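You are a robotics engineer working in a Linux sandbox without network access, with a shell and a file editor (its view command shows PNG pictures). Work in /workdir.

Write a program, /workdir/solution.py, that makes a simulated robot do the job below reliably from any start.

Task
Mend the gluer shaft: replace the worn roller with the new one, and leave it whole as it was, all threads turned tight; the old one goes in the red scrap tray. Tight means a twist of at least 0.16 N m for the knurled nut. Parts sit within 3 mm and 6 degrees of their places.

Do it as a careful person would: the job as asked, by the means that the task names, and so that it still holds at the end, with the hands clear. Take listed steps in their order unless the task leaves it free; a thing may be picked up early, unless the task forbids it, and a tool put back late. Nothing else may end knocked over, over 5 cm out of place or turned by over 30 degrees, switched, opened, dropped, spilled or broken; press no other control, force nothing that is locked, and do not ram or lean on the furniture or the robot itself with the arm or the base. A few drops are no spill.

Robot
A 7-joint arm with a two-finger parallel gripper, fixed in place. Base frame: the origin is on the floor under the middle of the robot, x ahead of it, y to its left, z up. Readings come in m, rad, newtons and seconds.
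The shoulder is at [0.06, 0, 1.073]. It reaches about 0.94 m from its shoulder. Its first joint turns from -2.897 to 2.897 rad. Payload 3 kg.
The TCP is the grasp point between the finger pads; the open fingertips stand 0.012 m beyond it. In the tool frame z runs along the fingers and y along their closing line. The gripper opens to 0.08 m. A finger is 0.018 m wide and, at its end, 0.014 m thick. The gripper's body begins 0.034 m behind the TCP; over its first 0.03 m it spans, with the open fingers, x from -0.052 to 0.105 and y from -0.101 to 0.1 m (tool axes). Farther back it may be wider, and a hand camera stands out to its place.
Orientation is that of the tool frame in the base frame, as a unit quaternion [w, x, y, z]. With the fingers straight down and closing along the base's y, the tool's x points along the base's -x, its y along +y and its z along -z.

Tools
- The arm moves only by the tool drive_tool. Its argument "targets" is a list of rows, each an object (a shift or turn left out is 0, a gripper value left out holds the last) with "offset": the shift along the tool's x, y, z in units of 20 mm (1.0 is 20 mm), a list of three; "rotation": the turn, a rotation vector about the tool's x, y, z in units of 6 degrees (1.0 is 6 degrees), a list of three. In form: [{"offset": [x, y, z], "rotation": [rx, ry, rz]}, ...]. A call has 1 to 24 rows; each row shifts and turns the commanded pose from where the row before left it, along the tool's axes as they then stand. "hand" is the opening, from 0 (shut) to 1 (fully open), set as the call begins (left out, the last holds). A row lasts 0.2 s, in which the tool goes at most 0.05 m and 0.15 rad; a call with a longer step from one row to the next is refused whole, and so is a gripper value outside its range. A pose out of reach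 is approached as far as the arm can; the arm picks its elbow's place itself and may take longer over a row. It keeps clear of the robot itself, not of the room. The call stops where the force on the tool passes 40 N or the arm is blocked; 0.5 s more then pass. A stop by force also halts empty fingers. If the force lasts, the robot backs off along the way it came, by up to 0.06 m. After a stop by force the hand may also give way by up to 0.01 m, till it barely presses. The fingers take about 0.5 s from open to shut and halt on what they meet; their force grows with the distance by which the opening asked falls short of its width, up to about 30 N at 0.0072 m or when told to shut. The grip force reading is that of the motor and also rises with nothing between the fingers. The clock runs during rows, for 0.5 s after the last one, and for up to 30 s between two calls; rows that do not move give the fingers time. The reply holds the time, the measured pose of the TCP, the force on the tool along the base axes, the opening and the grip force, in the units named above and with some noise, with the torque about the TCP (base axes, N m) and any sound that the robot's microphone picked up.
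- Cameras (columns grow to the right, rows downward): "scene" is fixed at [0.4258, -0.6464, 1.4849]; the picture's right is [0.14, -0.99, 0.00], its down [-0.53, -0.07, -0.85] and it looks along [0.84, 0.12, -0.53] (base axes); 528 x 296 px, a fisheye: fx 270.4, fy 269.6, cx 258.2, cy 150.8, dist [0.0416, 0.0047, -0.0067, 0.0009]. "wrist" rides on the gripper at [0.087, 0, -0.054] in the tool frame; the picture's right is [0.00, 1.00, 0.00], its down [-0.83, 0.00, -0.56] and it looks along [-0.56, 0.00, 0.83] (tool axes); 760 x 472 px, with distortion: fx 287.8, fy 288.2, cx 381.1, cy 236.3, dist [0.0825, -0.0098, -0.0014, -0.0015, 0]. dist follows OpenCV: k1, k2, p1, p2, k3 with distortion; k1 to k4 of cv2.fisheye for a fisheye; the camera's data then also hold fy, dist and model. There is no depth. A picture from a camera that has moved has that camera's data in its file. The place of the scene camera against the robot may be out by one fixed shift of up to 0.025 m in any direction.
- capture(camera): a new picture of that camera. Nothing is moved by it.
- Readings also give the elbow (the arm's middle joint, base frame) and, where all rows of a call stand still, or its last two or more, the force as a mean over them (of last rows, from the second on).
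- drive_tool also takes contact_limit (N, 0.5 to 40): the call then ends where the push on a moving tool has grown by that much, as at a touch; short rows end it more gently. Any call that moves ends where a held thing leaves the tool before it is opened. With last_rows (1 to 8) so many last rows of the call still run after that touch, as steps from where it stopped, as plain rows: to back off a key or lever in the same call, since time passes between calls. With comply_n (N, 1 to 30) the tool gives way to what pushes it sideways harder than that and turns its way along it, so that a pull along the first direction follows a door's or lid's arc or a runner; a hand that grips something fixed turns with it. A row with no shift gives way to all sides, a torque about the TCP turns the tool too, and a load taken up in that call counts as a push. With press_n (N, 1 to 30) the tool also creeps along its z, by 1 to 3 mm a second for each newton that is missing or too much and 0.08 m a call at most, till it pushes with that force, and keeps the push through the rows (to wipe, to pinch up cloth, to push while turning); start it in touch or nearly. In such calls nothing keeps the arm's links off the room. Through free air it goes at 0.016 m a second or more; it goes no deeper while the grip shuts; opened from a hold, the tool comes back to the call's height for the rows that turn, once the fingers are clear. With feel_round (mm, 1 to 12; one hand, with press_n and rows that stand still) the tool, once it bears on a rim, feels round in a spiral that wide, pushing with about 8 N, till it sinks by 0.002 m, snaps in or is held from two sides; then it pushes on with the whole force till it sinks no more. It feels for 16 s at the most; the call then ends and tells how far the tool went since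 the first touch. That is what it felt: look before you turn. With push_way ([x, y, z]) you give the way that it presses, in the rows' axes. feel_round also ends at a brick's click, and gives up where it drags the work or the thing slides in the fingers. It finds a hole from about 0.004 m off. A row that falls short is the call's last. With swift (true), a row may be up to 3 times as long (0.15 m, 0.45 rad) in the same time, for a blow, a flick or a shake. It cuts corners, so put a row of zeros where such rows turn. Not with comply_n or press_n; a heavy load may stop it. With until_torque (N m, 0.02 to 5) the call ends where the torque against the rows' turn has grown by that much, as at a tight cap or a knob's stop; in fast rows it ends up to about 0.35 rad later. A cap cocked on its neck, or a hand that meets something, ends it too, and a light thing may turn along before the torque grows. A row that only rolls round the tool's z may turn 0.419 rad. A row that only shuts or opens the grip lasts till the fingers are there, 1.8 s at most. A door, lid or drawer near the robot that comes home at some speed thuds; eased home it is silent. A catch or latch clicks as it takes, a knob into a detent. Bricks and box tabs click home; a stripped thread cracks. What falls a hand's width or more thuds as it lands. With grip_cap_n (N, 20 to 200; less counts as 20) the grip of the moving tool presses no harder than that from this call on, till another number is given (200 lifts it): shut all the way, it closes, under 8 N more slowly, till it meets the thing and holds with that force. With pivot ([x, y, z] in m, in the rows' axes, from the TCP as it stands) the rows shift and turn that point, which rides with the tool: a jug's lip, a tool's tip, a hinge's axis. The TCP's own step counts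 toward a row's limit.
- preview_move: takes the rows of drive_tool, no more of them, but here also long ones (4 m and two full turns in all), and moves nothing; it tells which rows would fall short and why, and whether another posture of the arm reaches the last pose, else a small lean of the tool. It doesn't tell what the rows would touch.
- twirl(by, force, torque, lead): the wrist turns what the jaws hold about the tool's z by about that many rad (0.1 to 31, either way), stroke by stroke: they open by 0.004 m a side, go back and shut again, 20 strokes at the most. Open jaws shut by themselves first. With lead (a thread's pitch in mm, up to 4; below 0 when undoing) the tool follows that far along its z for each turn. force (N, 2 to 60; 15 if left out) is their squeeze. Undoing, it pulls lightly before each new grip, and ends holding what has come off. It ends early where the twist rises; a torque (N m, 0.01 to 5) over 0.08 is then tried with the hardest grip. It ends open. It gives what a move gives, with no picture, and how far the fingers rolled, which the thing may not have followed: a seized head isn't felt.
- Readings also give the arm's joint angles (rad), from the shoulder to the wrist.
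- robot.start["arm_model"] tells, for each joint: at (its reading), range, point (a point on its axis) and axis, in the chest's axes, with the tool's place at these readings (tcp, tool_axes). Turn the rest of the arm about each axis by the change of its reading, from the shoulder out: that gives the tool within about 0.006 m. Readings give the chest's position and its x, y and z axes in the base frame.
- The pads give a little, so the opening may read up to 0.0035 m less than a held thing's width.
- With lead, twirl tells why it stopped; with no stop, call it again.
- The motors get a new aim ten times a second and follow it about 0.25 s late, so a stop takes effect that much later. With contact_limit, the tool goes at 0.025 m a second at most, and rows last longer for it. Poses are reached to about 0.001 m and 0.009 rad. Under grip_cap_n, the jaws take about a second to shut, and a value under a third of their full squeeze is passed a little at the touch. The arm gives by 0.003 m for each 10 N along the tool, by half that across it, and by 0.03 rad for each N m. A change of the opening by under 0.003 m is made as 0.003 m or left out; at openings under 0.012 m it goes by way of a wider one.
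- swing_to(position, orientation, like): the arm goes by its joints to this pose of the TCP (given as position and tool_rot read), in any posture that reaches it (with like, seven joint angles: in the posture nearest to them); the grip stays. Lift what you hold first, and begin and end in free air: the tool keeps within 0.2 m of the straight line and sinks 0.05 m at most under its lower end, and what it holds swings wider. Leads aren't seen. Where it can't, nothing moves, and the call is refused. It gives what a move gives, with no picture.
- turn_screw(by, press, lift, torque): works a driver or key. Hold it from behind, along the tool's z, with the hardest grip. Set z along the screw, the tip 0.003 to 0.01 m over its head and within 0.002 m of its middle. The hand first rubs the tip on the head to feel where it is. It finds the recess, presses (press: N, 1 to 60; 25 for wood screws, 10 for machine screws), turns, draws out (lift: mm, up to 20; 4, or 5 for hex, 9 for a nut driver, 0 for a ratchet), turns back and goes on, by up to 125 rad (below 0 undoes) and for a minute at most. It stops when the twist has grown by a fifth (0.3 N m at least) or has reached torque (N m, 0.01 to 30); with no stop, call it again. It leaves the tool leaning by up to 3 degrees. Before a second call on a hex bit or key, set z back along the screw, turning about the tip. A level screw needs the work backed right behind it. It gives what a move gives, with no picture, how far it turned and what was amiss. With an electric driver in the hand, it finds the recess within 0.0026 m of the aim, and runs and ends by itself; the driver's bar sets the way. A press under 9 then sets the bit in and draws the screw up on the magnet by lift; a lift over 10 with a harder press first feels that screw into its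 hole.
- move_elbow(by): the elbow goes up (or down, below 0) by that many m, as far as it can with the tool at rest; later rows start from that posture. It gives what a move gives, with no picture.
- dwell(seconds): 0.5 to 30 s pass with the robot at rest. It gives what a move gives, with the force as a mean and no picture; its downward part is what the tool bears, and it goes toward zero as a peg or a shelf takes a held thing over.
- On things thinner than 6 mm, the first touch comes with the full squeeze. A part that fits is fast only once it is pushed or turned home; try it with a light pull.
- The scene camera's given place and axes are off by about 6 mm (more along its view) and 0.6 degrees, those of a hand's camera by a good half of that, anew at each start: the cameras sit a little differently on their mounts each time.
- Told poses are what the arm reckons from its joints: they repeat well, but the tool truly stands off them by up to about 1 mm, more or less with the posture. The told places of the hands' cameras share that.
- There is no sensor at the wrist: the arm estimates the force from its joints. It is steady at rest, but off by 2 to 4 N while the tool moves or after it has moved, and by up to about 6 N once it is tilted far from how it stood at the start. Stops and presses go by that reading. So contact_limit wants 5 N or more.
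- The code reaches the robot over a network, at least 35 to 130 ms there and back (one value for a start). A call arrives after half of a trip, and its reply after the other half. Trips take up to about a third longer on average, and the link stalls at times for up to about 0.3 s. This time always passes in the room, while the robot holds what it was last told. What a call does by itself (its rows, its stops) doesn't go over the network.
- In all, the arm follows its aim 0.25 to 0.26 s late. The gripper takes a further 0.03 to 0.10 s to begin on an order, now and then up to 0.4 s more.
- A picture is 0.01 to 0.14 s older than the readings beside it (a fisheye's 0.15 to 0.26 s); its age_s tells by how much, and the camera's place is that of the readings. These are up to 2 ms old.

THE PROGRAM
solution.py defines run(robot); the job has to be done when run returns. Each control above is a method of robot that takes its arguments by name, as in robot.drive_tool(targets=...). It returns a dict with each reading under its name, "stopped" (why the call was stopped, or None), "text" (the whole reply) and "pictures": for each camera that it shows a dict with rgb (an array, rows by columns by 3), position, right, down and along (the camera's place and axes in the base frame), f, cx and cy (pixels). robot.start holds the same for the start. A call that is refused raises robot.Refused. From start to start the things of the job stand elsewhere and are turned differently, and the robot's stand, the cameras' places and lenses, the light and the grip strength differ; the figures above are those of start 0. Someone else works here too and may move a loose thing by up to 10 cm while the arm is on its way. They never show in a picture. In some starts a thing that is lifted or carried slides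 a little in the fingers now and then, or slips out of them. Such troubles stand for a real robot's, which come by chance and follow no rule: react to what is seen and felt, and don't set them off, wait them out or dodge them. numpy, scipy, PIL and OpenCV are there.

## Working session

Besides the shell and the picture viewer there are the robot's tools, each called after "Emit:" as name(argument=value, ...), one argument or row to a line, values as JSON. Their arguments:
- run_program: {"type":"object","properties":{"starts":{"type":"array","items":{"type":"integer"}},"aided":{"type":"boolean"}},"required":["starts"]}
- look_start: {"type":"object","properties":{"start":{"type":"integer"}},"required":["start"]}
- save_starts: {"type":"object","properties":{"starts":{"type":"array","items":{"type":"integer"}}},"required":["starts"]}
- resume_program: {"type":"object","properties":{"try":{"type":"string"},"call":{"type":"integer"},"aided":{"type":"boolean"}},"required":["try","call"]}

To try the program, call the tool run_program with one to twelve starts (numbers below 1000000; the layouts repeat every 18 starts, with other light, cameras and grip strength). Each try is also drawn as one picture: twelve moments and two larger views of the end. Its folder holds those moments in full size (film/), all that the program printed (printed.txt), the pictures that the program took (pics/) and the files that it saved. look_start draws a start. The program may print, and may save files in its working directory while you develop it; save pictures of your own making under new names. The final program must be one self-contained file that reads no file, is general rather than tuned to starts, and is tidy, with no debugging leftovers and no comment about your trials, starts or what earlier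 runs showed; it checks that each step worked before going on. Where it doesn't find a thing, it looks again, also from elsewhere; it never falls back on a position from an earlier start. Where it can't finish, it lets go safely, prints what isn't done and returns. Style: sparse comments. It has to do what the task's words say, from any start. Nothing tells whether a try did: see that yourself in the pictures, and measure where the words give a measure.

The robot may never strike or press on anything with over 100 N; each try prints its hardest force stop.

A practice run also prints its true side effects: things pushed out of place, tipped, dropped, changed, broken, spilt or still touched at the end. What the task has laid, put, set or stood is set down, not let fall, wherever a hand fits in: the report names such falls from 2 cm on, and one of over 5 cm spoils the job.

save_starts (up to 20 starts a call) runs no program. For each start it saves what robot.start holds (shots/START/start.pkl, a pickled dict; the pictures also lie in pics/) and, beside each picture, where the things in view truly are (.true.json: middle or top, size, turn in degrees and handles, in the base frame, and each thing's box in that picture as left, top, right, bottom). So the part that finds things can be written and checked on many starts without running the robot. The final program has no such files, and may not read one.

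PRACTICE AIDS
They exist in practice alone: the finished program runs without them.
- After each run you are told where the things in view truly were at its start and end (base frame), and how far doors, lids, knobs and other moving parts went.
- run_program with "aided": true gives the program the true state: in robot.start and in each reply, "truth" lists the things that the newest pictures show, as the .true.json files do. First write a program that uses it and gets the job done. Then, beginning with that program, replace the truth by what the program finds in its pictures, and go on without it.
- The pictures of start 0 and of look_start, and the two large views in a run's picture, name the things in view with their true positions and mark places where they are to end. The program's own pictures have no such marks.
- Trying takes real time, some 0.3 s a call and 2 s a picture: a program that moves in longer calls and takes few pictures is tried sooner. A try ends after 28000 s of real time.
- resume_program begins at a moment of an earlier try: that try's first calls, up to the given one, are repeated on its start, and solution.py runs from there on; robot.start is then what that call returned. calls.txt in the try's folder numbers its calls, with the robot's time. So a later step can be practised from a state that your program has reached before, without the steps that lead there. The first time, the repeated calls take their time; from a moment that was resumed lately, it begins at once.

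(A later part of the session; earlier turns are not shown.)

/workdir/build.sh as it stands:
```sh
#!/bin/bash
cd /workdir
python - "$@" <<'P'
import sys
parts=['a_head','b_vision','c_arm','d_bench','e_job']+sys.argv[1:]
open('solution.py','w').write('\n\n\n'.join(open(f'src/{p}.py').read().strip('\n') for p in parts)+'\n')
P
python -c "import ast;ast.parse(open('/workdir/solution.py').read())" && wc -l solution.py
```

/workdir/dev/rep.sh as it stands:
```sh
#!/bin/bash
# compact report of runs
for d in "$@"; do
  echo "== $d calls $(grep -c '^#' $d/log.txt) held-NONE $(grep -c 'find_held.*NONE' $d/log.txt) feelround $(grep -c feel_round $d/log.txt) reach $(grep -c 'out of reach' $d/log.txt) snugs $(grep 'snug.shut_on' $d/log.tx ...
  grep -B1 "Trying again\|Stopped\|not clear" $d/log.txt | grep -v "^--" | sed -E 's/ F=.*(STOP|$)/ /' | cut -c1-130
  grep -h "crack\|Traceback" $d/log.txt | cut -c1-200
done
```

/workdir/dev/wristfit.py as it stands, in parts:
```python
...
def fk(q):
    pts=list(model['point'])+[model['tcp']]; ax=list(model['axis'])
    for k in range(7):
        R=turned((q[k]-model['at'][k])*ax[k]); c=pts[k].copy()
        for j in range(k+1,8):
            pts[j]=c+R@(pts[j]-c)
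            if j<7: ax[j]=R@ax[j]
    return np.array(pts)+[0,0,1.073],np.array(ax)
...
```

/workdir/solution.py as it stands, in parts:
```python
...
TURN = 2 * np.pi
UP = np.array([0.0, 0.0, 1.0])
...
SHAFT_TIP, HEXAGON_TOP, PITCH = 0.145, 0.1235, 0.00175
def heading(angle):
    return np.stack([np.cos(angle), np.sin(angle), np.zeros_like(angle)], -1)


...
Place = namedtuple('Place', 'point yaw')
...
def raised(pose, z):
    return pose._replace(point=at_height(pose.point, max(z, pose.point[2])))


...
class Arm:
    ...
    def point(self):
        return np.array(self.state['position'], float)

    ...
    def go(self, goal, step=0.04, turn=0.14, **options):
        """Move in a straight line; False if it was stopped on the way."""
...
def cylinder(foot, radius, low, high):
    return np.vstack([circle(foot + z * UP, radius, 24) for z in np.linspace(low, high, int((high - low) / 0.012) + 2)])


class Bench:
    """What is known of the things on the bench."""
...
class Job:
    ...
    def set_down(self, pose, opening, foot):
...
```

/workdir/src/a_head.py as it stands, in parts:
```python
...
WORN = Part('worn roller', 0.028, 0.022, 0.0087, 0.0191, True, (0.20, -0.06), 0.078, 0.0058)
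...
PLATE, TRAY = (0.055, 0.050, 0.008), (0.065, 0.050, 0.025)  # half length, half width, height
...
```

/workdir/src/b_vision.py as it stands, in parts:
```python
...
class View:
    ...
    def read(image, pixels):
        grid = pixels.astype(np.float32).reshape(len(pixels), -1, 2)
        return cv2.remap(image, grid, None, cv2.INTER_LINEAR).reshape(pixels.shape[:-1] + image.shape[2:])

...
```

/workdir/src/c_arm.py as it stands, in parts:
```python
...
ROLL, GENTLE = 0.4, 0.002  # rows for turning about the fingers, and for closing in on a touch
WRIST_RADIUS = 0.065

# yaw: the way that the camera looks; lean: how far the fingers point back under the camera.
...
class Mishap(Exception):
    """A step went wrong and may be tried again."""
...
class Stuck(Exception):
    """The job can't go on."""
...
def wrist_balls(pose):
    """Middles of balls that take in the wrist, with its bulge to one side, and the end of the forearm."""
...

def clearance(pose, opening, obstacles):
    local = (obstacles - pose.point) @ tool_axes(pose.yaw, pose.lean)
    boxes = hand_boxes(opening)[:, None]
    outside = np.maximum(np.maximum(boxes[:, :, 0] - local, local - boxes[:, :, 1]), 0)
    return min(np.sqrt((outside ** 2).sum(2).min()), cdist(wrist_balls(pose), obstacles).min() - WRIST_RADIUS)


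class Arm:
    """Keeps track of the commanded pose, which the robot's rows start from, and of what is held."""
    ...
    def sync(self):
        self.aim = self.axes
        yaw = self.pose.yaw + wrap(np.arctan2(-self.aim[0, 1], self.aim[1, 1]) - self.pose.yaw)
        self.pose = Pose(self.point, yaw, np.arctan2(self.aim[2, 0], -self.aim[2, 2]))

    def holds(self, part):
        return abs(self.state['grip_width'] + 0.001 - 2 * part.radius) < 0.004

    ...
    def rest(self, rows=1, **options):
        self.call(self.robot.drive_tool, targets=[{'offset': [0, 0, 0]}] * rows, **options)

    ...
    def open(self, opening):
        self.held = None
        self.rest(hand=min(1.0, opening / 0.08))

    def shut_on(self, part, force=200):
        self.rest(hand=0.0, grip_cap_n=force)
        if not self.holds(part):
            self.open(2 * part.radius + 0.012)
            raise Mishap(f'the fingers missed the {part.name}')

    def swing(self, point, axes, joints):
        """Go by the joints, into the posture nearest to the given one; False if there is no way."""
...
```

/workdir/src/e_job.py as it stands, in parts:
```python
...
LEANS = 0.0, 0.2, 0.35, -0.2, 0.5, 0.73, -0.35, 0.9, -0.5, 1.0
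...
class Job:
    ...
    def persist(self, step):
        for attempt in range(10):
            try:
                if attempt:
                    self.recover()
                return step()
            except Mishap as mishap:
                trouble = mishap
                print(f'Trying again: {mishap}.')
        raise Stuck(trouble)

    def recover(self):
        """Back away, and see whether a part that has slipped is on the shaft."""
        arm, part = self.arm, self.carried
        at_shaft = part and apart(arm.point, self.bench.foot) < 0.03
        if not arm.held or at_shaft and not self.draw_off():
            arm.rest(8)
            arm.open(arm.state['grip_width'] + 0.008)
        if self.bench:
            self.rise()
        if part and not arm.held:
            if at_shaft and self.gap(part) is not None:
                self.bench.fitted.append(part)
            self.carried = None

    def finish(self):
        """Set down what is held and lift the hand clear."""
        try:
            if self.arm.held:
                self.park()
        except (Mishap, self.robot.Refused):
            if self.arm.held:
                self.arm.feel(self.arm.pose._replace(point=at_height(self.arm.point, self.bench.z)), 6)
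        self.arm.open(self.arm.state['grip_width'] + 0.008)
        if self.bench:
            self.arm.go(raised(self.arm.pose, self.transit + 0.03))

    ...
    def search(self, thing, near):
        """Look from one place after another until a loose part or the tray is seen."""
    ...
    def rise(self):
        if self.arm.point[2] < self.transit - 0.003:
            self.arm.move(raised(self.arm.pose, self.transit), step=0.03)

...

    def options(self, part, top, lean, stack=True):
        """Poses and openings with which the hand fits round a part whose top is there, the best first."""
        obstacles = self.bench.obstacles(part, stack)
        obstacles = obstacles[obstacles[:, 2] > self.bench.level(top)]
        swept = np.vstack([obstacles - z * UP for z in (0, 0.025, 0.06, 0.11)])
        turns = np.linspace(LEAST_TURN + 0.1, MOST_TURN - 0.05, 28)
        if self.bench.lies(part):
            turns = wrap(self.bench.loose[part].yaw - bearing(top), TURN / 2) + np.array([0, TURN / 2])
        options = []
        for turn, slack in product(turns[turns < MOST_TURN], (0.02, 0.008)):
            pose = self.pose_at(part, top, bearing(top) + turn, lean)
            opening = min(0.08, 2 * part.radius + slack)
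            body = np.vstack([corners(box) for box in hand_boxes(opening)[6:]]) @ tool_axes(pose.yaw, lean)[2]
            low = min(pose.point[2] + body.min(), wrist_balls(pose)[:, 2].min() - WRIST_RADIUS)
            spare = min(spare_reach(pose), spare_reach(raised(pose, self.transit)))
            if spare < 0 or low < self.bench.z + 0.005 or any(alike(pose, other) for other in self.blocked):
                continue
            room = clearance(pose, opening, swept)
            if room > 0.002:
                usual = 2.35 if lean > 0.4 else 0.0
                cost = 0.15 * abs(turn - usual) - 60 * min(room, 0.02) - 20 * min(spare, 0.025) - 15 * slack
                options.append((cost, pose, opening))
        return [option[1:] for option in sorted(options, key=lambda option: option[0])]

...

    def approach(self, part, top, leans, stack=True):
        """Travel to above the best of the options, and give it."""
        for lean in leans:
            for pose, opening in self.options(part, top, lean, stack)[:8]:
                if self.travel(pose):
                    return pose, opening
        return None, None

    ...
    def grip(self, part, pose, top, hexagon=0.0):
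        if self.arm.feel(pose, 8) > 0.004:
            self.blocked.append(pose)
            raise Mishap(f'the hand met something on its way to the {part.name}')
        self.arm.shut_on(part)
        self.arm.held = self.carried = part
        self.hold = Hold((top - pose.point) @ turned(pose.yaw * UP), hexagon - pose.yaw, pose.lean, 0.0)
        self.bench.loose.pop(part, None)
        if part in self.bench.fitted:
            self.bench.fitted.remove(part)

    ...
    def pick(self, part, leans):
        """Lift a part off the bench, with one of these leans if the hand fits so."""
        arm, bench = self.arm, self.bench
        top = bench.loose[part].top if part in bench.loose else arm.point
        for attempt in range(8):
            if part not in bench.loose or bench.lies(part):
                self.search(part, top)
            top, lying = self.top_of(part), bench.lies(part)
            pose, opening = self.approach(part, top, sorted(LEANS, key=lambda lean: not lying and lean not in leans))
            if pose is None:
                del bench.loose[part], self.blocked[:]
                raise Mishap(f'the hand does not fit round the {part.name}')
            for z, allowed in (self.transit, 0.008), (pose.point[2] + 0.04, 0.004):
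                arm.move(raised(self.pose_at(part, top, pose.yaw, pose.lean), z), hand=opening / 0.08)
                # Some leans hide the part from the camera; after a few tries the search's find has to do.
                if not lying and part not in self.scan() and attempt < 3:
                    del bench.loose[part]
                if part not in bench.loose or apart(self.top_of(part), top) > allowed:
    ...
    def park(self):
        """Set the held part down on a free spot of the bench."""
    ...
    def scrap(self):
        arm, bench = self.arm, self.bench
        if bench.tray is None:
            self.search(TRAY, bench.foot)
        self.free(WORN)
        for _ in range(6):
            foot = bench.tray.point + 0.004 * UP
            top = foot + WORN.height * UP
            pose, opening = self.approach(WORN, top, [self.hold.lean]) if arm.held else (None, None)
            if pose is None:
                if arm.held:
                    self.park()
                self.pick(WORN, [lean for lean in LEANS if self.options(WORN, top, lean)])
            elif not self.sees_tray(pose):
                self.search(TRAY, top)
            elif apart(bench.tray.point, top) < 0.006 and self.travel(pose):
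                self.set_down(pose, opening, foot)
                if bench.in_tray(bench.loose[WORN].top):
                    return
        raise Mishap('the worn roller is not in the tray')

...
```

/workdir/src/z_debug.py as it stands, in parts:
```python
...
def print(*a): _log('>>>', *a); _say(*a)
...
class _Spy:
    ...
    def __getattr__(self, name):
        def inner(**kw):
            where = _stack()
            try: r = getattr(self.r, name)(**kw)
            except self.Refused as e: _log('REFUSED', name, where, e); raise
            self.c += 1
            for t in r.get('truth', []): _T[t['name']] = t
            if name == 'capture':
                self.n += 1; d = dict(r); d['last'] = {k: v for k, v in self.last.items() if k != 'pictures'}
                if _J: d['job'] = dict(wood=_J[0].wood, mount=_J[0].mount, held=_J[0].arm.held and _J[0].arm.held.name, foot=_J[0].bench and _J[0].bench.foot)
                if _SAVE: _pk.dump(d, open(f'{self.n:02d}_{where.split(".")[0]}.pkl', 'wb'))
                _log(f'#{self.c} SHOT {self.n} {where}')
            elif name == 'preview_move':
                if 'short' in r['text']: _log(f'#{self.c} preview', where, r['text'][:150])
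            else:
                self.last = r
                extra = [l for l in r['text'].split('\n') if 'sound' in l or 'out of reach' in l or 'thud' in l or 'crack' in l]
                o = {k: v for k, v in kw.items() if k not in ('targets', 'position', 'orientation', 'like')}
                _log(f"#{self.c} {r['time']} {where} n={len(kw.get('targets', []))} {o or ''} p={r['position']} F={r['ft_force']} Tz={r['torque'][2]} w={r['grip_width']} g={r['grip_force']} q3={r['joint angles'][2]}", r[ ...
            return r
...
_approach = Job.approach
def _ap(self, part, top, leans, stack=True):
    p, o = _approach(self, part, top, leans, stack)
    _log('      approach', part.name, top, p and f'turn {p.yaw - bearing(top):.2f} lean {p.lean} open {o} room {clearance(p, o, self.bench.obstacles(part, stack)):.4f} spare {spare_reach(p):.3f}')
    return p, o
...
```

```bash
cd /workdir; grep -n " 328.3 s\| 329.1 s" runs/040_start126/calls.txt; cat > src/z_exp.py <<'P'
def run(robot):
    arm = Arm(robot)
    f = open('log.txt', 'w', buffering=1)
    np.set_printoptions(precision=4, suppress=True)
    def show(t): print(t, arm.state['time'], arm.point, arm.state['ft_force'], arm.state['grip_width'], arm.state['grip_force'], arm.state['stopped'], file=f)
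    show('start')
    for cap in 200, 200, 100, 60, 45, 30, 200:
        arm.rest(hand=0.0, grip_cap_n=cap); show(cap)
        if arm.state['stopped']:
            arm.sync(); arm.rest(hand=0.0); show('again')
        arm.rest(hand=0.95); show('open')
P
./build.sh z_exp
```

```text
210:210 328.3 s drive_tool
211:211 329.1 s drive_tool
1391 solution.py
```

Emit:
resume_program(
  try="040_start126",
  call=210,
)

```text
start 126: the program ran to its end; ended at 346 s after 15 calls; force stops 1, the hardest at 47 N; side effects: none; picture: runs/041_start126/film.png
truly, at the start (base frame, m): shaft collar middle [0.689, 0.336, 0.776], turned -45.0 degrees; belt roller middle [0.689, 0.336, 0.793], turned -45.0 degrees; short spacer sleeve middle [0.689, 0.336, 0.811], turned -45.0 degrees; new roller middle [0.773, 0.122, 0.751], turned 125.0 degrees; long spacer sleeve middle [0.689, 0.336, 0.853], turned -45.0 degrees; knurled nut middle [0.689, 0.336, 0.874], turned -45.0 degrees; worn roller middle [0.689, 0.336, 0.829], turned -45.0 degrees; red scrap tray top [0.877, 0.269, 0.744], turned -45.0 degrees
truly, at the end (base frame, m): new roller middle [0.773, 0.122, 0.751], turned 125.0 degrees; long spacer sleeve middle [0.569, 0.471, 0.753], turned -30.0 degrees; knurled nut middle [0.525, 0.262, 0.747], turned 73.0 degrees; worn roller middle [0.633, 0.163, 0.751], turned -57.0 degrees; red scrap tray top [0.877, 0.269, 0.744], turned -45.0 degrees; scrap tray middle [0.877, 0.269, 0.752], turned -45.0 degrees
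```

```bash
cd /workdir; cat runs/041_start126/log.txt | cut -c1-200
```

```text
start 328.3 [0.6338 0.1644 0.7566] [0.2, -0.6, 1.8] 0.0761 0.1 None
200 329.1 [0.6338 0.1644 0.7568] [0.6, -0.2, 3.2] 0.0557 41.1 stopped in row 1: the force on the tool passed its limit at 47 N (the readings are from after the stop); the commanded pose is now the mea
again 330.6 [0.6338 0.1644 0.7567] [1.5, 0.2, 1.6] 0.0557 41.3 None
open 331.5 [0.6338 0.1644 0.7567] [1.4, -0.1, 1.5] 0.0757 0.0 None
200 333.0 [0.6338 0.1643 0.7567] [1.0, -0.3, 1.7] 0.0552 40.9 None
open 333.9 [0.6338 0.1643 0.7567] [1.0, -0.3, 1.7] 0.0761 0.0 None
100 335.4 [0.6338 0.1643 0.7567] [0.9, -0.4, 1.6] 0.0552 40.9 None
open 336.3 [0.6338 0.1643 0.7567] [1.2, -0.4, 1.8] 0.0761 0.1 None
60 337.8 [0.6338 0.1643 0.7567] [1.2, -0.3, 1.9] 0.0552 41.2 None
open 338.7 [0.6338 0.1643 0.7567] [1.1, -0.4, 1.8] 0.0761 0.1 None
45 340.2 [0.6338 0.1643 0.7568] [1.5, -0.2, 1.7] 0.0552 40.8 None
open 341.1 [0.6338 0.1643 0.7567] [1.1, -0.3, 1.6] 0.0761 0.0 None
30 343.0 [0.6338 0.1643 0.7567] [1.1, -0.4, 1.6] 0.0554 24.4 None
open 344.0 [0.6337 0.1642 0.7567] [1.0, -0.6, 1.6] 0.0766 0.0 None
200 345.4 [0.6338 0.1643 0.7567] [1.4, -0.5, 1.7] 0.0552 41.1 None
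open 346.4 [0.6337 0.1643 0.7567] [1.1, -0.6, 1.5] 0.0761 0.1 None
```

```bash
cd /workdir; sed -i 's/for cap in 200, 200, 100, 60, 45, 30, 200:/for cap in 25, 200:/; s/arm.rest(hand=0.95); show(.open.)/pass/' src/z_exp.py; ./build.sh z_exp
```

```text
1391 solution.py
```

Emit:
resume_program(
  try="040_start126",
  call=210,
)

```text
start 126: the program ran to its end; ended at 331 s after 2 calls; force stops 0; side effects: shaft worn is still touched; picture: runs/042_start126/film.png
truly, at the start (base frame, m): shaft collar middle [0.689, 0.336, 0.776], turned -45.0 degrees; belt roller middle [0.689, 0.336, 0.793], turned -45.0 degrees; short spacer sleeve middle [0.689, 0.336, 0.811], turned -45.0 degrees; new roller middle [0.773, 0.122, 0.751], turned 125.0 degrees; long spacer sleeve middle [0.689, 0.336, 0.853], turned -45.0 degrees; knurled nut middle [0.689, 0.336, 0.874], turned -45.0 degrees; worn roller middle [0.689, 0.336, 0.829], turned -45.0 degrees; red scrap tray top [0.877, 0.269, 0.744], turned -45.0 degrees
truly, at the end (base frame, m): new roller middle [0.773, 0.122, 0.751], turned 125.0 degrees; long spacer sleeve middle [0.569, 0.471, 0.753], turned -30.0 degrees; knurled nut middle [0.525, 0.262, 0.747], turned 73.0 degrees; worn roller middle [0.633, 0.164, 0.751], turned -57.0 degrees; red scrap tray top [0.877, 0.269, 0.744], turned -45.0 degrees; scrap tray middle [0.877, 0.269, 0.752], turned -45.0 degrees
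```

```bash
cd /workdir; cat runs/042_start126/log.txt | cut -c1-200; grep -h "passed its limit" runs/0[234]*/log.txt | awk '{print $3}' | sort | uniq -c
```

```text
start 328.3 [0.6338 0.1644 0.7566] [0.2, -0.6, 1.8] 0.0761 0.1 None
25 329.7 [0.6338 0.1645 0.7567] [-0.4, -0.6, 1.6] 0.0559 24.7 None
200 330.9 [0.6339 0.1645 0.7567] [-0.4, -0.9, 1.5] 0.0559 41.4 None
      1 [0.6338
      2 recover.rise
      2 refit.thread_on.slides_on.press.rest
      1 scrap.free.take_off.lift_off
      1 scrap.pick.grip.shut_on.rest
```

```bash
cd /workdir; python - <<'P'
p='src/c_arm.py'; s=open(p).read()
s=s.replace("WRIST_RADIUS = 0.065\n","WRIST_GIRTHS = 0.065, 0.04  # radius kept free round the wrist: as a rule, and where there is no other way\n")
s=s.replace("def clearance(pose, opening, obstacles):","def clearance(pose, opening, obstacles, girth=WRIST_GIRTHS[0]):")
s=s.replace(".min() - WRIST_RADIUS)",".min() - girth)")
open(p,'w').write(s)
p='src/e_job.py'; s=open(p).read()
s=s.replace("def options(self, part, top, lean, stack=True):","def options(self, part, top, lean, girth, stack=True):")
s=s.replace("wrist_balls(pose)[:, 2].min() - WRIST_RADIUS)","wrist_balls(pose)[:, 2].min() - girth)")
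s=s.replace("room = clearance(pose, opening, swept)","room = clearance(pose, opening, swept, girth)")
s=s.replace("""    def approach(self, part, top, leans, stack=True):
        \"\"\"Travel to above the best of the options, and give it.\"\"\"
        for lean in leans:
            for pose, opening in self.options(part, top, lean, stack)[:8]:
""","""    def approach(self, part, top, leans, girths=WRIST_GIRTHS[:1], stack=True):
        \"\"\"Travel to above the best of the options, and give it.\"\"\"
        for girth, lean in product(girths, leans):
            for pose, opening in self.options(part, top, lean, girth, stack)[:8]:
""")
s=s.replace("""            pose, opening = self.approach(part, top, sorted(LEANS, key=lambda lean: not lying and lean not in leans))
""","""            order = sorted(LEANS, key=lambda lean: not lying and lean not in leans)
            pose, opening = self.approach(part, top, order, WRIST_GIRTHS)
""")
s=s.replace("""            pose, opening = self.approach(WORN, top, [self.hold.lean]) if arm.held else (None, None)
            if pose is None:
                if arm.held:
                    self.park()
                self.pick(WORN, [lean for lean in LEANS if self.options(WORN, top, lean)])
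""","""            for girth in WRIST_GIRTHS:
                leans = [lean for lean in LEANS if self.options(WORN, top, lean, girth)]
                if leans:
                    break
            else:
                self.blocked.clear()
                self.search(TRAY, top)
                raise Mishap('the hand does not fit into the tray')
            pose, opening = self.approach(WORN, top, [self.hold.lean], [girth]) if arm.held else (None, None)
            if pose is None:
                if arm.held:
                    self.park()
                self.pick(WORN, leans)
""")
s=s.replace("""        self.arm.shut_on(part)
        self.arm.held = self.carried = part
""","""        self.arm.shut_on(part, 25)
        self.arm.shut_on(part)
        self.arm.held = self.carried = part
""")
s=s.replace("""        for attempt in range(10):
            try:
                if attempt:
                    self.recover()
                return step()
            except Mishap as mishap:
                trouble = mishap
                print(f'Trying again: {mishap}.')
        raise Stuck(trouble)
""","""        mishaps = []
        while len(mishaps) < 25 and sum(not isinstance(mishap, Dropped) for mishap in mishaps) < 8:
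            try:
                if mishaps:
                    self.recover()
                return step()
            except Mishap as mishap:
                mishaps.append(mishap)
                print(f'Trying again: {mishap}.')
        raise Stuck(mishaps[-1])
""")
open(p,'w').write(s)
p='src/c_arm.py'; s=open(p).read()
s=s.replace("""        self.rest(hand=0.0, grip_cap_n=force)
        if not self.holds(part):
""","""        self.rest(hand=0.0, grip_cap_n=force)
        if self.state['stopped']:
            self.sync()
            self.rest(hand=0.0)
        if not self.holds(part):
""")
open(p,'w').write(s)
p='src/z_debug.py'; s=open(p).read()
s=s.replace("def _ap(self, part, top, leans, stack=True):\n    p, o = _approach(self, part, top, leans, stack)","def _ap(self, part, top, leans, girths=WRIST_GIRTHS[:1], stack=True):\n    p, o = _approach(self, part, top, leans, girths, stack)")
s=s.replace("g={r['grip_force']} q3={r['joint angles'][2]}\"","g={r['grip_force']} q={r['joint angles']}\"")
open(p,'w').write(s)
P
./build.sh z_debug; grep -n "approach(" src/e_job.py
```

```text
1465 solution.py
255:    def approach(self, part, top, leans, girths=WRIST_GIRTHS[:1], stack=True):
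293:            pose, opening = self.approach(part, top, order, WRIST_GIRTHS)
346:                pose, opening = self.approach(part, spot + part.height * UP, [self.hold.lean])
400:            pose, _ = self.approach(part, top, [DEEP_LEAN], stack=False)
457:            pose, opening = self.approach(WORN, top, [self.hold.lean], [girth]) if arm.held else (None, None)
```

Emit:
run_program(
  starts=[120,126,137,127,129,130],
  aided=true,
)

```text
start 120: the program ran to its end; ended at 415 s after 274 calls; force stops 0; side effects: none; picture: runs/043_start120/film.png
truly, at the start (base frame, m): shaft collar middle [0.689, 0.336, 0.776], turned -45.0 degrees; belt roller middle [0.689, 0.336, 0.793], turned -45.0 degrees; short spacer sleeve middle [0.689, 0.336, 0.811], turned -45.0 degrees; new roller middle [0.799, 0.161, 0.751], turned 114.0 degrees; long spacer sleeve middle [0.689, 0.336, 0.853], turned -45.0 degrees; knurled nut middle [0.689, 0.336, 0.874], turned -45.0 degrees; worn roller middle [0.689, 0.336, 0.829], turned -45.0 degrees; red scrap tray top [0.877, 0.269, 0.744], turned -45.0 degrees
truly, at the end (base frame, m): belt roller middle [0.689, 0.336, 0.793], turned -45.0 degrees; new roller middle [0.69, 0.336, 0.829], turned 134.0 degrees; long spacer sleeve middle [0.69, 0.336, 0.853], turned -47.0 degrees; knurled nut middle [0.689, 0.336, 0.874], turned 69.0 degrees; worn roller middle [0.874, 0.268, 0.755], turned -3.0 degrees; red scrap tray top [0.876, 0.27, 0.744], turned -45.0 degrees; scrap tray middle [0.876, 0.27, 0.752], turned -45.0 degrees; leaflet middle [0.952, 0.527, 0.873], turned -56.0 degrees
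The new roller is on the shaft, the nut is tight and the worn roller is in the scrap tray.

start 126: the program ran to its end; ended at 428 s after 289 calls; force stops 0; side effects: none; picture: runs/043_start126/film.png
truly, at the start (base frame, m): shaft collar middle [0.689, 0.336, 0.776], turned -45.0 degrees; belt roller middle [0.689, 0.336, 0.793], turned -45.0 degrees; short spacer sleeve middle [0.689, 0.336, 0.811], turned -45.0 degrees; new roller middle [0.773, 0.122, 0.751], turned 125.0 degrees; long spacer sleeve middle [0.689, 0.336, 0.853], turned -45.0 degrees; knurled nut middle [0.689, 0.336, 0.874], turned -45.0 degrees; worn roller middle [0.689, 0.336, 0.829], turned -45.0 degrees; red scrap tray top [0.877, 0.269, 0.744], turned -45.0 degrees
truly, at the end (base frame, m): belt roller middle [0.689, 0.336, 0.793], turned -45.0 degrees; new roller middle [0.689, 0.336, 0.829], turned 135.0 degrees; long spacer sleeve middle [0.689, 0.336, 0.853], turned -47.0 degrees; knurled nut middle [0.689, 0.336, 0.874], turned 68.0 degrees; worn roller middle [0.876, 0.269, 0.755], turned -3.0 degrees; red scrap tray top [0.877, 0.269, 0.744], turned -45.0 degrees; scrap tray middle [0.877, 0.269, 0.752], turned -45.0 degrees; leaflet middle [1.001, 0.505, 0.873], turned -51.0 degrees
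The new roller is on the shaft, the nut is tight and the worn roller is in the scrap tray.

start 137: the program ran to its end; ended at 509 s after 332 calls; force stops 0; side effects: none; picture: runs/043_start137/film.png
truly, at the start (base frame, m): belt roller middle [0.477, 0.477, 0.793], turned -45.0 degrees; new roller middle [0.343, 0.436, 0.751], turned -72.0 degrees; knurled nut middle [0.477, 0.477, 0.874], turned -45.0 degrees; worn roller middle [0.477, 0.477, 0.829], turned -45.0 degrees; red scrap tray top [0.626, 0.369, 0.744], turned -155.0 degrees
truly, at the end (base frame, m): belt roller middle [0.477, 0.478, 0.793], turned -45.0 degrees; new roller middle [0.477, 0.478, 0.829], turned -105.0 degrees; long spacer sleeve middle [0.478, 0.478, 0.853], turned -45.0 degrees; knurled nut middle [0.477, 0.477, 0.874], turned 63.0 degrees; worn roller middle [0.626, 0.369, 0.755], turned -17.0 degrees; red scrap tray top [0.626, 0.369, 0.744], turned -155.0 degrees; scrap tray middle [0.626, 0.369, 0.752], turned -155.0 degrees; leaflet middle [0.752, 0.646, 0.873], turned -38.0 degrees
Trying again: the knurled nut slipped out of the fingers.
The new roller is on the shaft, the nut is tight and the worn roller is in the scrap tray.

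start 127: the program ran to its end; ended at 414 s after 268 calls; force stops 0; side effects: none; picture: runs/043_start127/film.png
truly, at the start (base frame, m): shaft collar middle [0.3, 0.575, 0.776], turned 0.0 degrees; belt roller middle [0.3, 0.575, 0.793], turned 0.0 degrees; new roller middle [0.49, 0.444, 0.751], turned -101.0 degrees; long spacer sleeve middle [0.3, 0.575, 0.853], turned 0.0 degrees; knurled nut middle [0.3, 0.575, 0.874], turned 0.0 degrees; worn roller middle [0.3, 0.575, 0.829], turned 0.0 degrees; red scrap tray top [0.482, 0.631, 0.744], turned 120.0 degrees
truly, at the end (base frame, m): shaft collar middle [0.3, 0.575, 0.776], turned 0.0 degrees; belt roller middle [0.3, 0.575, 0.793], turned 0.0 degrees; new roller middle [0.3, 0.575, 0.829], turned -60.0 degrees; long spacer sleeve middle [0.3, 0.576, 0.853], turned -2.0 degrees; knurled nut middle [0.3, 0.575, 0.874], turned 130.0 degrees; worn roller middle [0.48, 0.636, 0.755], turned 30.0 degrees; red scrap tray top [0.482, 0.631, 0.744], turned 120.0 degrees; scrap tray middle [0.482, 0.631, 0.752], turned 120.0 degrees; leaflet middle [0.38, 0.854, 0.873], turned 2.0 degrees
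The new roller is on the shaft, the nut is tight and the worn roller is in the scrap tray.

start 129: the program ran to its end; ended at 396 s after 261 calls; force stops 0; side effects: none; picture: runs/043_start129/film.png
truly, at the start (base frame, m): shaft collar middle [0.725, 0.0, 0.776], turned -90.0 degrees; belt roller middle [0.725, 0.0, 0.793], turned -90.0 degrees; short spacer sleeve middle [0.725, 0.0, 0.811], turned -90.0 degrees; new roller middle [0.578, -0.173, 0.751], turned 67.0 degrees; long spacer sleeve middle [0.725, 0.0, 0.853], turned -90.0 degrees; knurled nut middle [0.725, 0.0, 0.874], turned -90.0 degrees; worn roller middle [0.725, 0.0, 0.829], turned -90.0 degrees; red scrap tray top [0.779, -0.155, 0.744], turned 102.0 degrees
truly, at the end (base frame, m): shaft collar middle [0.725, 0.0, 0.776], turned -90.0 degrees; belt roller middle [0.725, 0.0, 0.793], turned -90.0 degrees; new roller middle [0.725, 0.0, 0.829], turned 90.0 degrees; long spacer sleeve middle [0.726, 0.0, 0.853], turned -90.0 degrees; knurled nut middle [0.725, 0.0, 0.874], turned 44.0 degrees; worn roller middle [0.78, -0.154, 0.755], turned -51.0 degrees; red scrap tray top [0.779, -0.155, 0.744], turned 102.0 degrees; scrap tray middle [0.779, -0.155, 0.752], turned 102.0 degrees; leaflet middle [0.993, -0.003, 0.873], turned -94.0 degrees
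The new roller is on the shaft, the nut is tight and the worn roller is in the scrap tray.

start 130: the program ran to its end; ended at 424 s after 275 calls; force stops 0; side effects: none; picture: runs/043_start130/film.png
truly, at the start (base frame, m): belt roller middle [0.0, 0.575, 0.793], turned 0.0 degrees; new roller middle [0.023, 0.492, 0.751], turned 96.0 degrees; long spacer sleeve middle [0.0, 0.575, 0.853], turned 0.0 degrees; knurled nut middle [0.0, 0.575, 0.874], turned 0.0 degrees; worn roller middle [0.0, 0.575, 0.829], turned 0.0 degrees; red scrap tray top [0.155, 0.551, 0.744], turned -114.0 degrees; leaflet middle [-0.06, 0.805, 0.873], turned -15.0 degrees; scrap tray middle [0.155, 0.551, 0.752], turned -114.0 degrees
truly, at the end (base frame, m): shaft collar middle [0.0, 0.575, 0.776], turned 0.0 degrees; belt roller middle [0.0, 0.575, 0.793], turned 0.0 degrees; new roller middle [0.0, 0.575, 0.829], turned 60.0 degrees; long spacer sleeve middle [0.0, 0.576, 0.853], turned -1.0 degrees; knurled nut middle [0.0, 0.575, 0.874], turned 173.0 degrees; worn roller middle [0.155, 0.551, 0.755], turned 128.0 degrees; red scrap tray top [0.155, 0.551, 0.744], turned -114.0 degrees; scrap tray middle [0.155, 0.551, 0.752], turned -114.0 degrees; leaflet middle [-0.06, 0.805, 0.873], turned -15.0 degrees
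Trying again: the knurled nut slipped out of the fingers.
Trying again: the knurled nut slipped out of the fingers.
The new roller is on the shaft, the nut is tight and the worn roller is in the scrap tray.
```

```bash
cd /workdir; dev/rep.sh runs/043_*; grep -c "blocked" runs/043_*/log.txt; grep -h "^ *approach worn" runs/043_*/log.txt | cut -c1-120; cat > /tmp/t3.py <<'P'
import sys,os; sys.path.insert(0,'/workdir/dev'); os.chdir('/workdir')
from wristfit import *
for f in sorted(glob.glob(sys.argv[1])):
    L=open(f).read().split('\n')
    cal=[l for l in L if 'calibrate' in l][-1]
    foot=np.array([float(x) for x in re.search(r'array\(\[(.*?)\]',cal).group(1).split(',')])
    shaft=np.vstack([cylinder(foot,0.01,0.08,SHAFT_TIP),cylinder(foot,0.028,0.042,0.064)])
    for l in L:
        if 'scrap.set_down.feel' in l:
            q=eval(re.search(r' q=(\[.*?\])',l).group(1)); P,A=fk(q)
            balls=P[5]+np.array([[0,0],[0.075,0],[0.07,0.08],[0.04,0.16],[0,0.24]])@[A[5],-A[4]]
            print(f[5:-8],q,cdist(balls,shaft).min(1).round(3))
P
cp solution.py /tmp/sol_dbg.py; ./build.sh; python /tmp/t3.py 'runs/043*/log.txt'
```

```text
== runs/043_start120 calls 255 held-NONE 0 feelround 0 reach 0 snugs 1 gaps -0.34
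== runs/043_start126 calls 268 held-NONE 0 feelround 0 reach 0 snugs 1 gaps 0.54
== runs/043_start127 calls 250 held-NONE 0 feelround 1 reach 0 snugs 1 gaps 0.18
== runs/043_start129 calls 244 held-NONE 0 feelround 0 reach 0 snugs 1 gaps 0.67
== runs/043_start130 calls 255 held-NONE 0 feelround 0 reach 0 snugs 1 gaps 0.69
#67 115.5 set_aside.park._ap.approach.travel n=5  p=[-0.1508, 0.5066, 0.9306] 
>>> Trying again: the knurled nut slipped out of the fingers.
#179 287.1 refit.fetch.pick.rise n=6  p=[-0.1073, 0.5252, 0.8511] 
>>> Trying again: the knurled nut slipped out of the fingers.
== runs/043_start137 calls 308 held-NONE 0 feelround 0 reach 0 snugs 1 gaps 0.58
#69 120.7 set_aside.free.take_off.lift_off n=1  p=[0.4777, 0.4782, 0.9291] 
>>> Trying again: the knurled nut slipped out of the fingers.
runs/043_start120/log.txt:0
runs/043_start126/log.txt:0
runs/043_start127/log.txt:0
runs/043_start129/log.txt:0
runs/043_start130/log.txt:0
runs/043_start137/log.txt:0
      approach worn roller [0.6891 0.3363 0.84  ] turn 2.35 lean 0.73 open 0.076 room 0.0713 spare 0.160
      approach worn roller [0.8748 0.2688 0.7652] turn 3.25 lean 0.73 open 0.064 room -0.0180 spare 0.025
      approach worn roller [0.6894 0.3368 0.8404] turn 2.35 lean 0.73 open 0.076 room 0.0709 spare 0.159
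      approach worn roller [0.8816 0.2751 0.7661] turn 3.25 lean 0.73 open 0.064 room -0.0228 spare 0.018
      approach worn roller [0.8769 0.27   0.7661] None
      approach worn roller [0.6338 0.1656 0.7621] turn 2.35 lean 0.73 open 0.076 room 0.0291 spare 0.247
      approach worn roller [0.6341 0.1663 0.7621] turn 2.35 lean 0.5 open 0.076 room 0.0352 spare 0.239
      approach worn roller [0.877  0.2695 0.7661] turn 3.25 lean 0.5 open 0.064 room -0.0148 spare 0.009
      approach worn roller [0.2998 0.5756 0.8408] turn 2.35 lean 0.73 open 0.076 room 0.0713 spare 0.247
      approach worn roller [0.4801 0.6354 0.766 ] turn 3.07 lean 0.73 open 0.064 room 0.0021 spare 0.116
      approach worn roller [0.7257 0.0005 0.8401] turn 2.35 lean 0.73 open 0.076 room 0.0711 spare 0.206
      approach worn roller [ 0.7796 -0.1542  0.7656] turn 3.25 lean 0.73 open 0.064 room 0.0021 spare 0.140
      approach worn roller [-0.0001  0.5752  0.8404] turn 2.35 lean 0.73 open 0.076 room 0.0611 spare 0.291
      approach worn roller [0.1547 0.5509 0.7662] turn -1.42 lean 0.73 open 0.064 room 0.0022 spare 0.182
      approach worn roller [0.4772 0.478  0.8395] turn 2.35 lean 0.73 open 0.076 room 0.0707 spare 0.236
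      approach worn roller [0.6251 0.3692 0.7654] turn -1.24 lean 0.73 open 0.064 room 0.0021 spare 0.048
      approach worn roller [0.2425 0.5279 0.7614] turn 2.35 lean 0.73 open 0.076 room 0.0510 spare 0.283
      approach worn roller [0.2428 0.529  0.7614] turn 0.02 lean 0.0 open 0.076 room 0.0317 spare 0.228
      approach worn roller [0.2055 0.5314 0.7614] turn 0.02 lean 0.0 open 0.076 room 0.0470 spare 0.236
      approach worn roller [0.1853 0.5336 0.7614] turn 0.02 lean 0.0 open 0.076 room 0.0617 spare 0.239
      approach worn roller [0.6257 0.369  0.7654] turn 0.91 lean 0.0 open 0.064 room 0.0124 spare 0.115
1392 solution.py
043_start120 [0.01, 1.395, 0.431, 0.99, -0.885, 0.138, -2.789] [0.162 0.107 0.168 0.239 0.321]
043_start126 [0.159, 1.356, 0.281, 0.881, -0.347, 0.44, -3.14] [0.133 0.064 0.127 0.212 0.302]
043_start127 [1.274, 1.145, -0.581, 1.424, -1.19, -0.349, -1.543] [0.186 0.182 0.183 0.206 0.258]
043_start129 [-0.07, 1.059, -0.375, 1.604, -0.937, -0.435, -2.145] [0.232 0.213 0.234 0.261 0.312]
043_start130 [1.367, 0.731, -0.155, 1.892, 0.949, 1.065, 0.543] [0.252 0.227 0.256 0.308 0.376]
043_start137 [0.609, 0.84, -0.033, 1.653, 0.037, 0.649, -0.932] [0.181 0.119 0.183 0.266 0.355]
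```

```bash
cd /workdir; cat > /tmp/t4.py <<'P'
import sys; sys.path.insert(0,'/workdir')
from solution import *
from types import SimpleNamespace as NS
rng=np.random.default_rng(0)
job=Job.__new__(Job); job.blocked=[]; job.arm=NS(held=None); job.transit=0.93
foot=np.array([0.689,0.336,0.74])
for trial in range(8):
    job.bench=b=Bench(Place(foot,-0.785),Place(np.array([0.9323,0.4433,0.74]),0.69),[]); b.fitted=[]
    b.tray=Place(np.array([0.877,0.269,0.74])+[*rng.normal(0,0.002,2),0],-0.785+rng.normal(0,0.03))
    out=[]
    for dx,dy in (0,0),(0.015,0),(-0.015,0),(0,-0.008),(0.015,-0.008):
        top=b.tray.point+0.026*UP+dx*heading(b.tray.yaw)+dy*heading(b.tray.yaw+TURN/4)
        out.append(f'{dx},{dy}: '+'/'.join(str([l for l in LEANS if job.options(WORN,top,l,g)]) for g in WRIST_GIRTHS))
    print(' | '.join(out))
P
python /tmp/t4.py
```

```text
0,0: []/[0.5, 0.73] | 0.015,0: []/[0.5] | -0.015,0: []/[] | 0,-0.008: []/[0.5] | 0.015,-0.008: []/[]
0,0: []/[0.5, 0.73] | 0.015,0: []/[0.5] | -0.015,0: []/[] | 0,-0.008: []/[0.5] | 0.015,-0.008: []/[]
0,0: []/[0.5, 0.73] | 0.015,0: []/[] | -0.015,0: []/[] | 0,-0.008: []/[0.5] | 0.015,-0.008: []/[]
0,0: []/[0.5, 0.73] | 0.015,0: []/[0.5] | -0.015,0: []/[] | 0,-0.008: [-0.35]/[0.35, 0.5, -0.35] | 0.015,-0.008: []/[]
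0,0: []/[0.5, 0.73] | 0.015,0: []/[] | -0.015,0: []/[] | 0,-0.008: [-0.35]/[0.35, 0.5, -0.35] | 0.015,-0.008: []/[]
0,0: []/[0.5, 0.73] | 0.015,0: []/[0.5] | -0.015,0: []/[] | 0,-0.008: []/[0.35, 0.5, -0.35] | 0.015,-0.008: []/[]
0,0: []/[0.5, 0.73] | 0.015,0: []/[0.5] | -0.015,0: []/[] | 0,-0.008: []/[0.5] | 0.015,-0.008: []/[]
0,0: []/[0.5, 0.73] | 0.015,0: []/[0.5] | -0.015,0: []/[] | 0,-0.008: []/[0.5] | 0.015,-0.008: []/[]
```

```bash
cd /workdir; python - <<'P'
p='src/e_job.py'; s=open(p).read()
s=s.replace("""        if self.bench:
            self.rise()
        if part and not arm.held:""","""        if not self.bench:
            return arm.go(raised(arm.pose, arm.point[2] + 0.06))
        self.rise()
        if part and not arm.held:""")
s=s.replace("""        except (Mishap, self.robot.Refused):
            if self.arm.held:""","""        except (Mishap, Stuck, self.robot.Refused):
            if self.arm.held:""")
open(p,'w').write(s)
P
./build.sh; python -m pyflakes solution.py 2>&1 | head; awk 'length>120' solution.py | wc -l; awk '{print length}' solution.py | sort -n | tail -3
python - <<'P'
import ast,re,glob
src=open('/workdir/solution.py').read(); t=ast.parse(src)
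names=[n.name for n in ast.walk(t) if isinstance(n,(ast.FunctionDef,ast.ClassDef))]
for n in t.body:
    if isinstance(n,ast.Assign): names+=[x.id for tt in n.targets for x in ast.walk(tt) if isinstance(x,ast.Name)]
print('unused:',[n for n in set(names) if len(re.findall(r'\b'+n+r'\b',src))<2])
out=[]
for f in sorted(glob.glob('/workdir/runs/0[34][0789]_*/log.txt')+glob.glob('/workdir/runs/043*/log.txt')):
    L=[l for l in open(f) if 'snug' in l and 'Tz=' in l]
    tz=lambda l: float(re.search(r'Tz=(\S+)',l).group(1))
    v=[round(tz(L[i-1])-tz(L[i+1]),2) for i,l in enumerate(L) if 'snug.open' in l]
    if v: out.append(v)
print(out)
P
```

```text
1393 solution.py
python3.13: No module named pyflakes
9
125
128
132
unused: []
[[0.32, 0.62], [0.6], [0.64], [0.64], [0.51], [0.17, 0.55], [0.56], [0.59], [0.27, 0.47], [0.7], [0.24, 0.54], [0.51], [0.41], [0.58], [0.51], [0.43], [0.55], [0.19, 0.5], [0.32, 0.51], [0.37], [0.51], [0.53], [0.56], [0.56], [0.63], [0.68], [0.53], [0.44], [0.54]]
```

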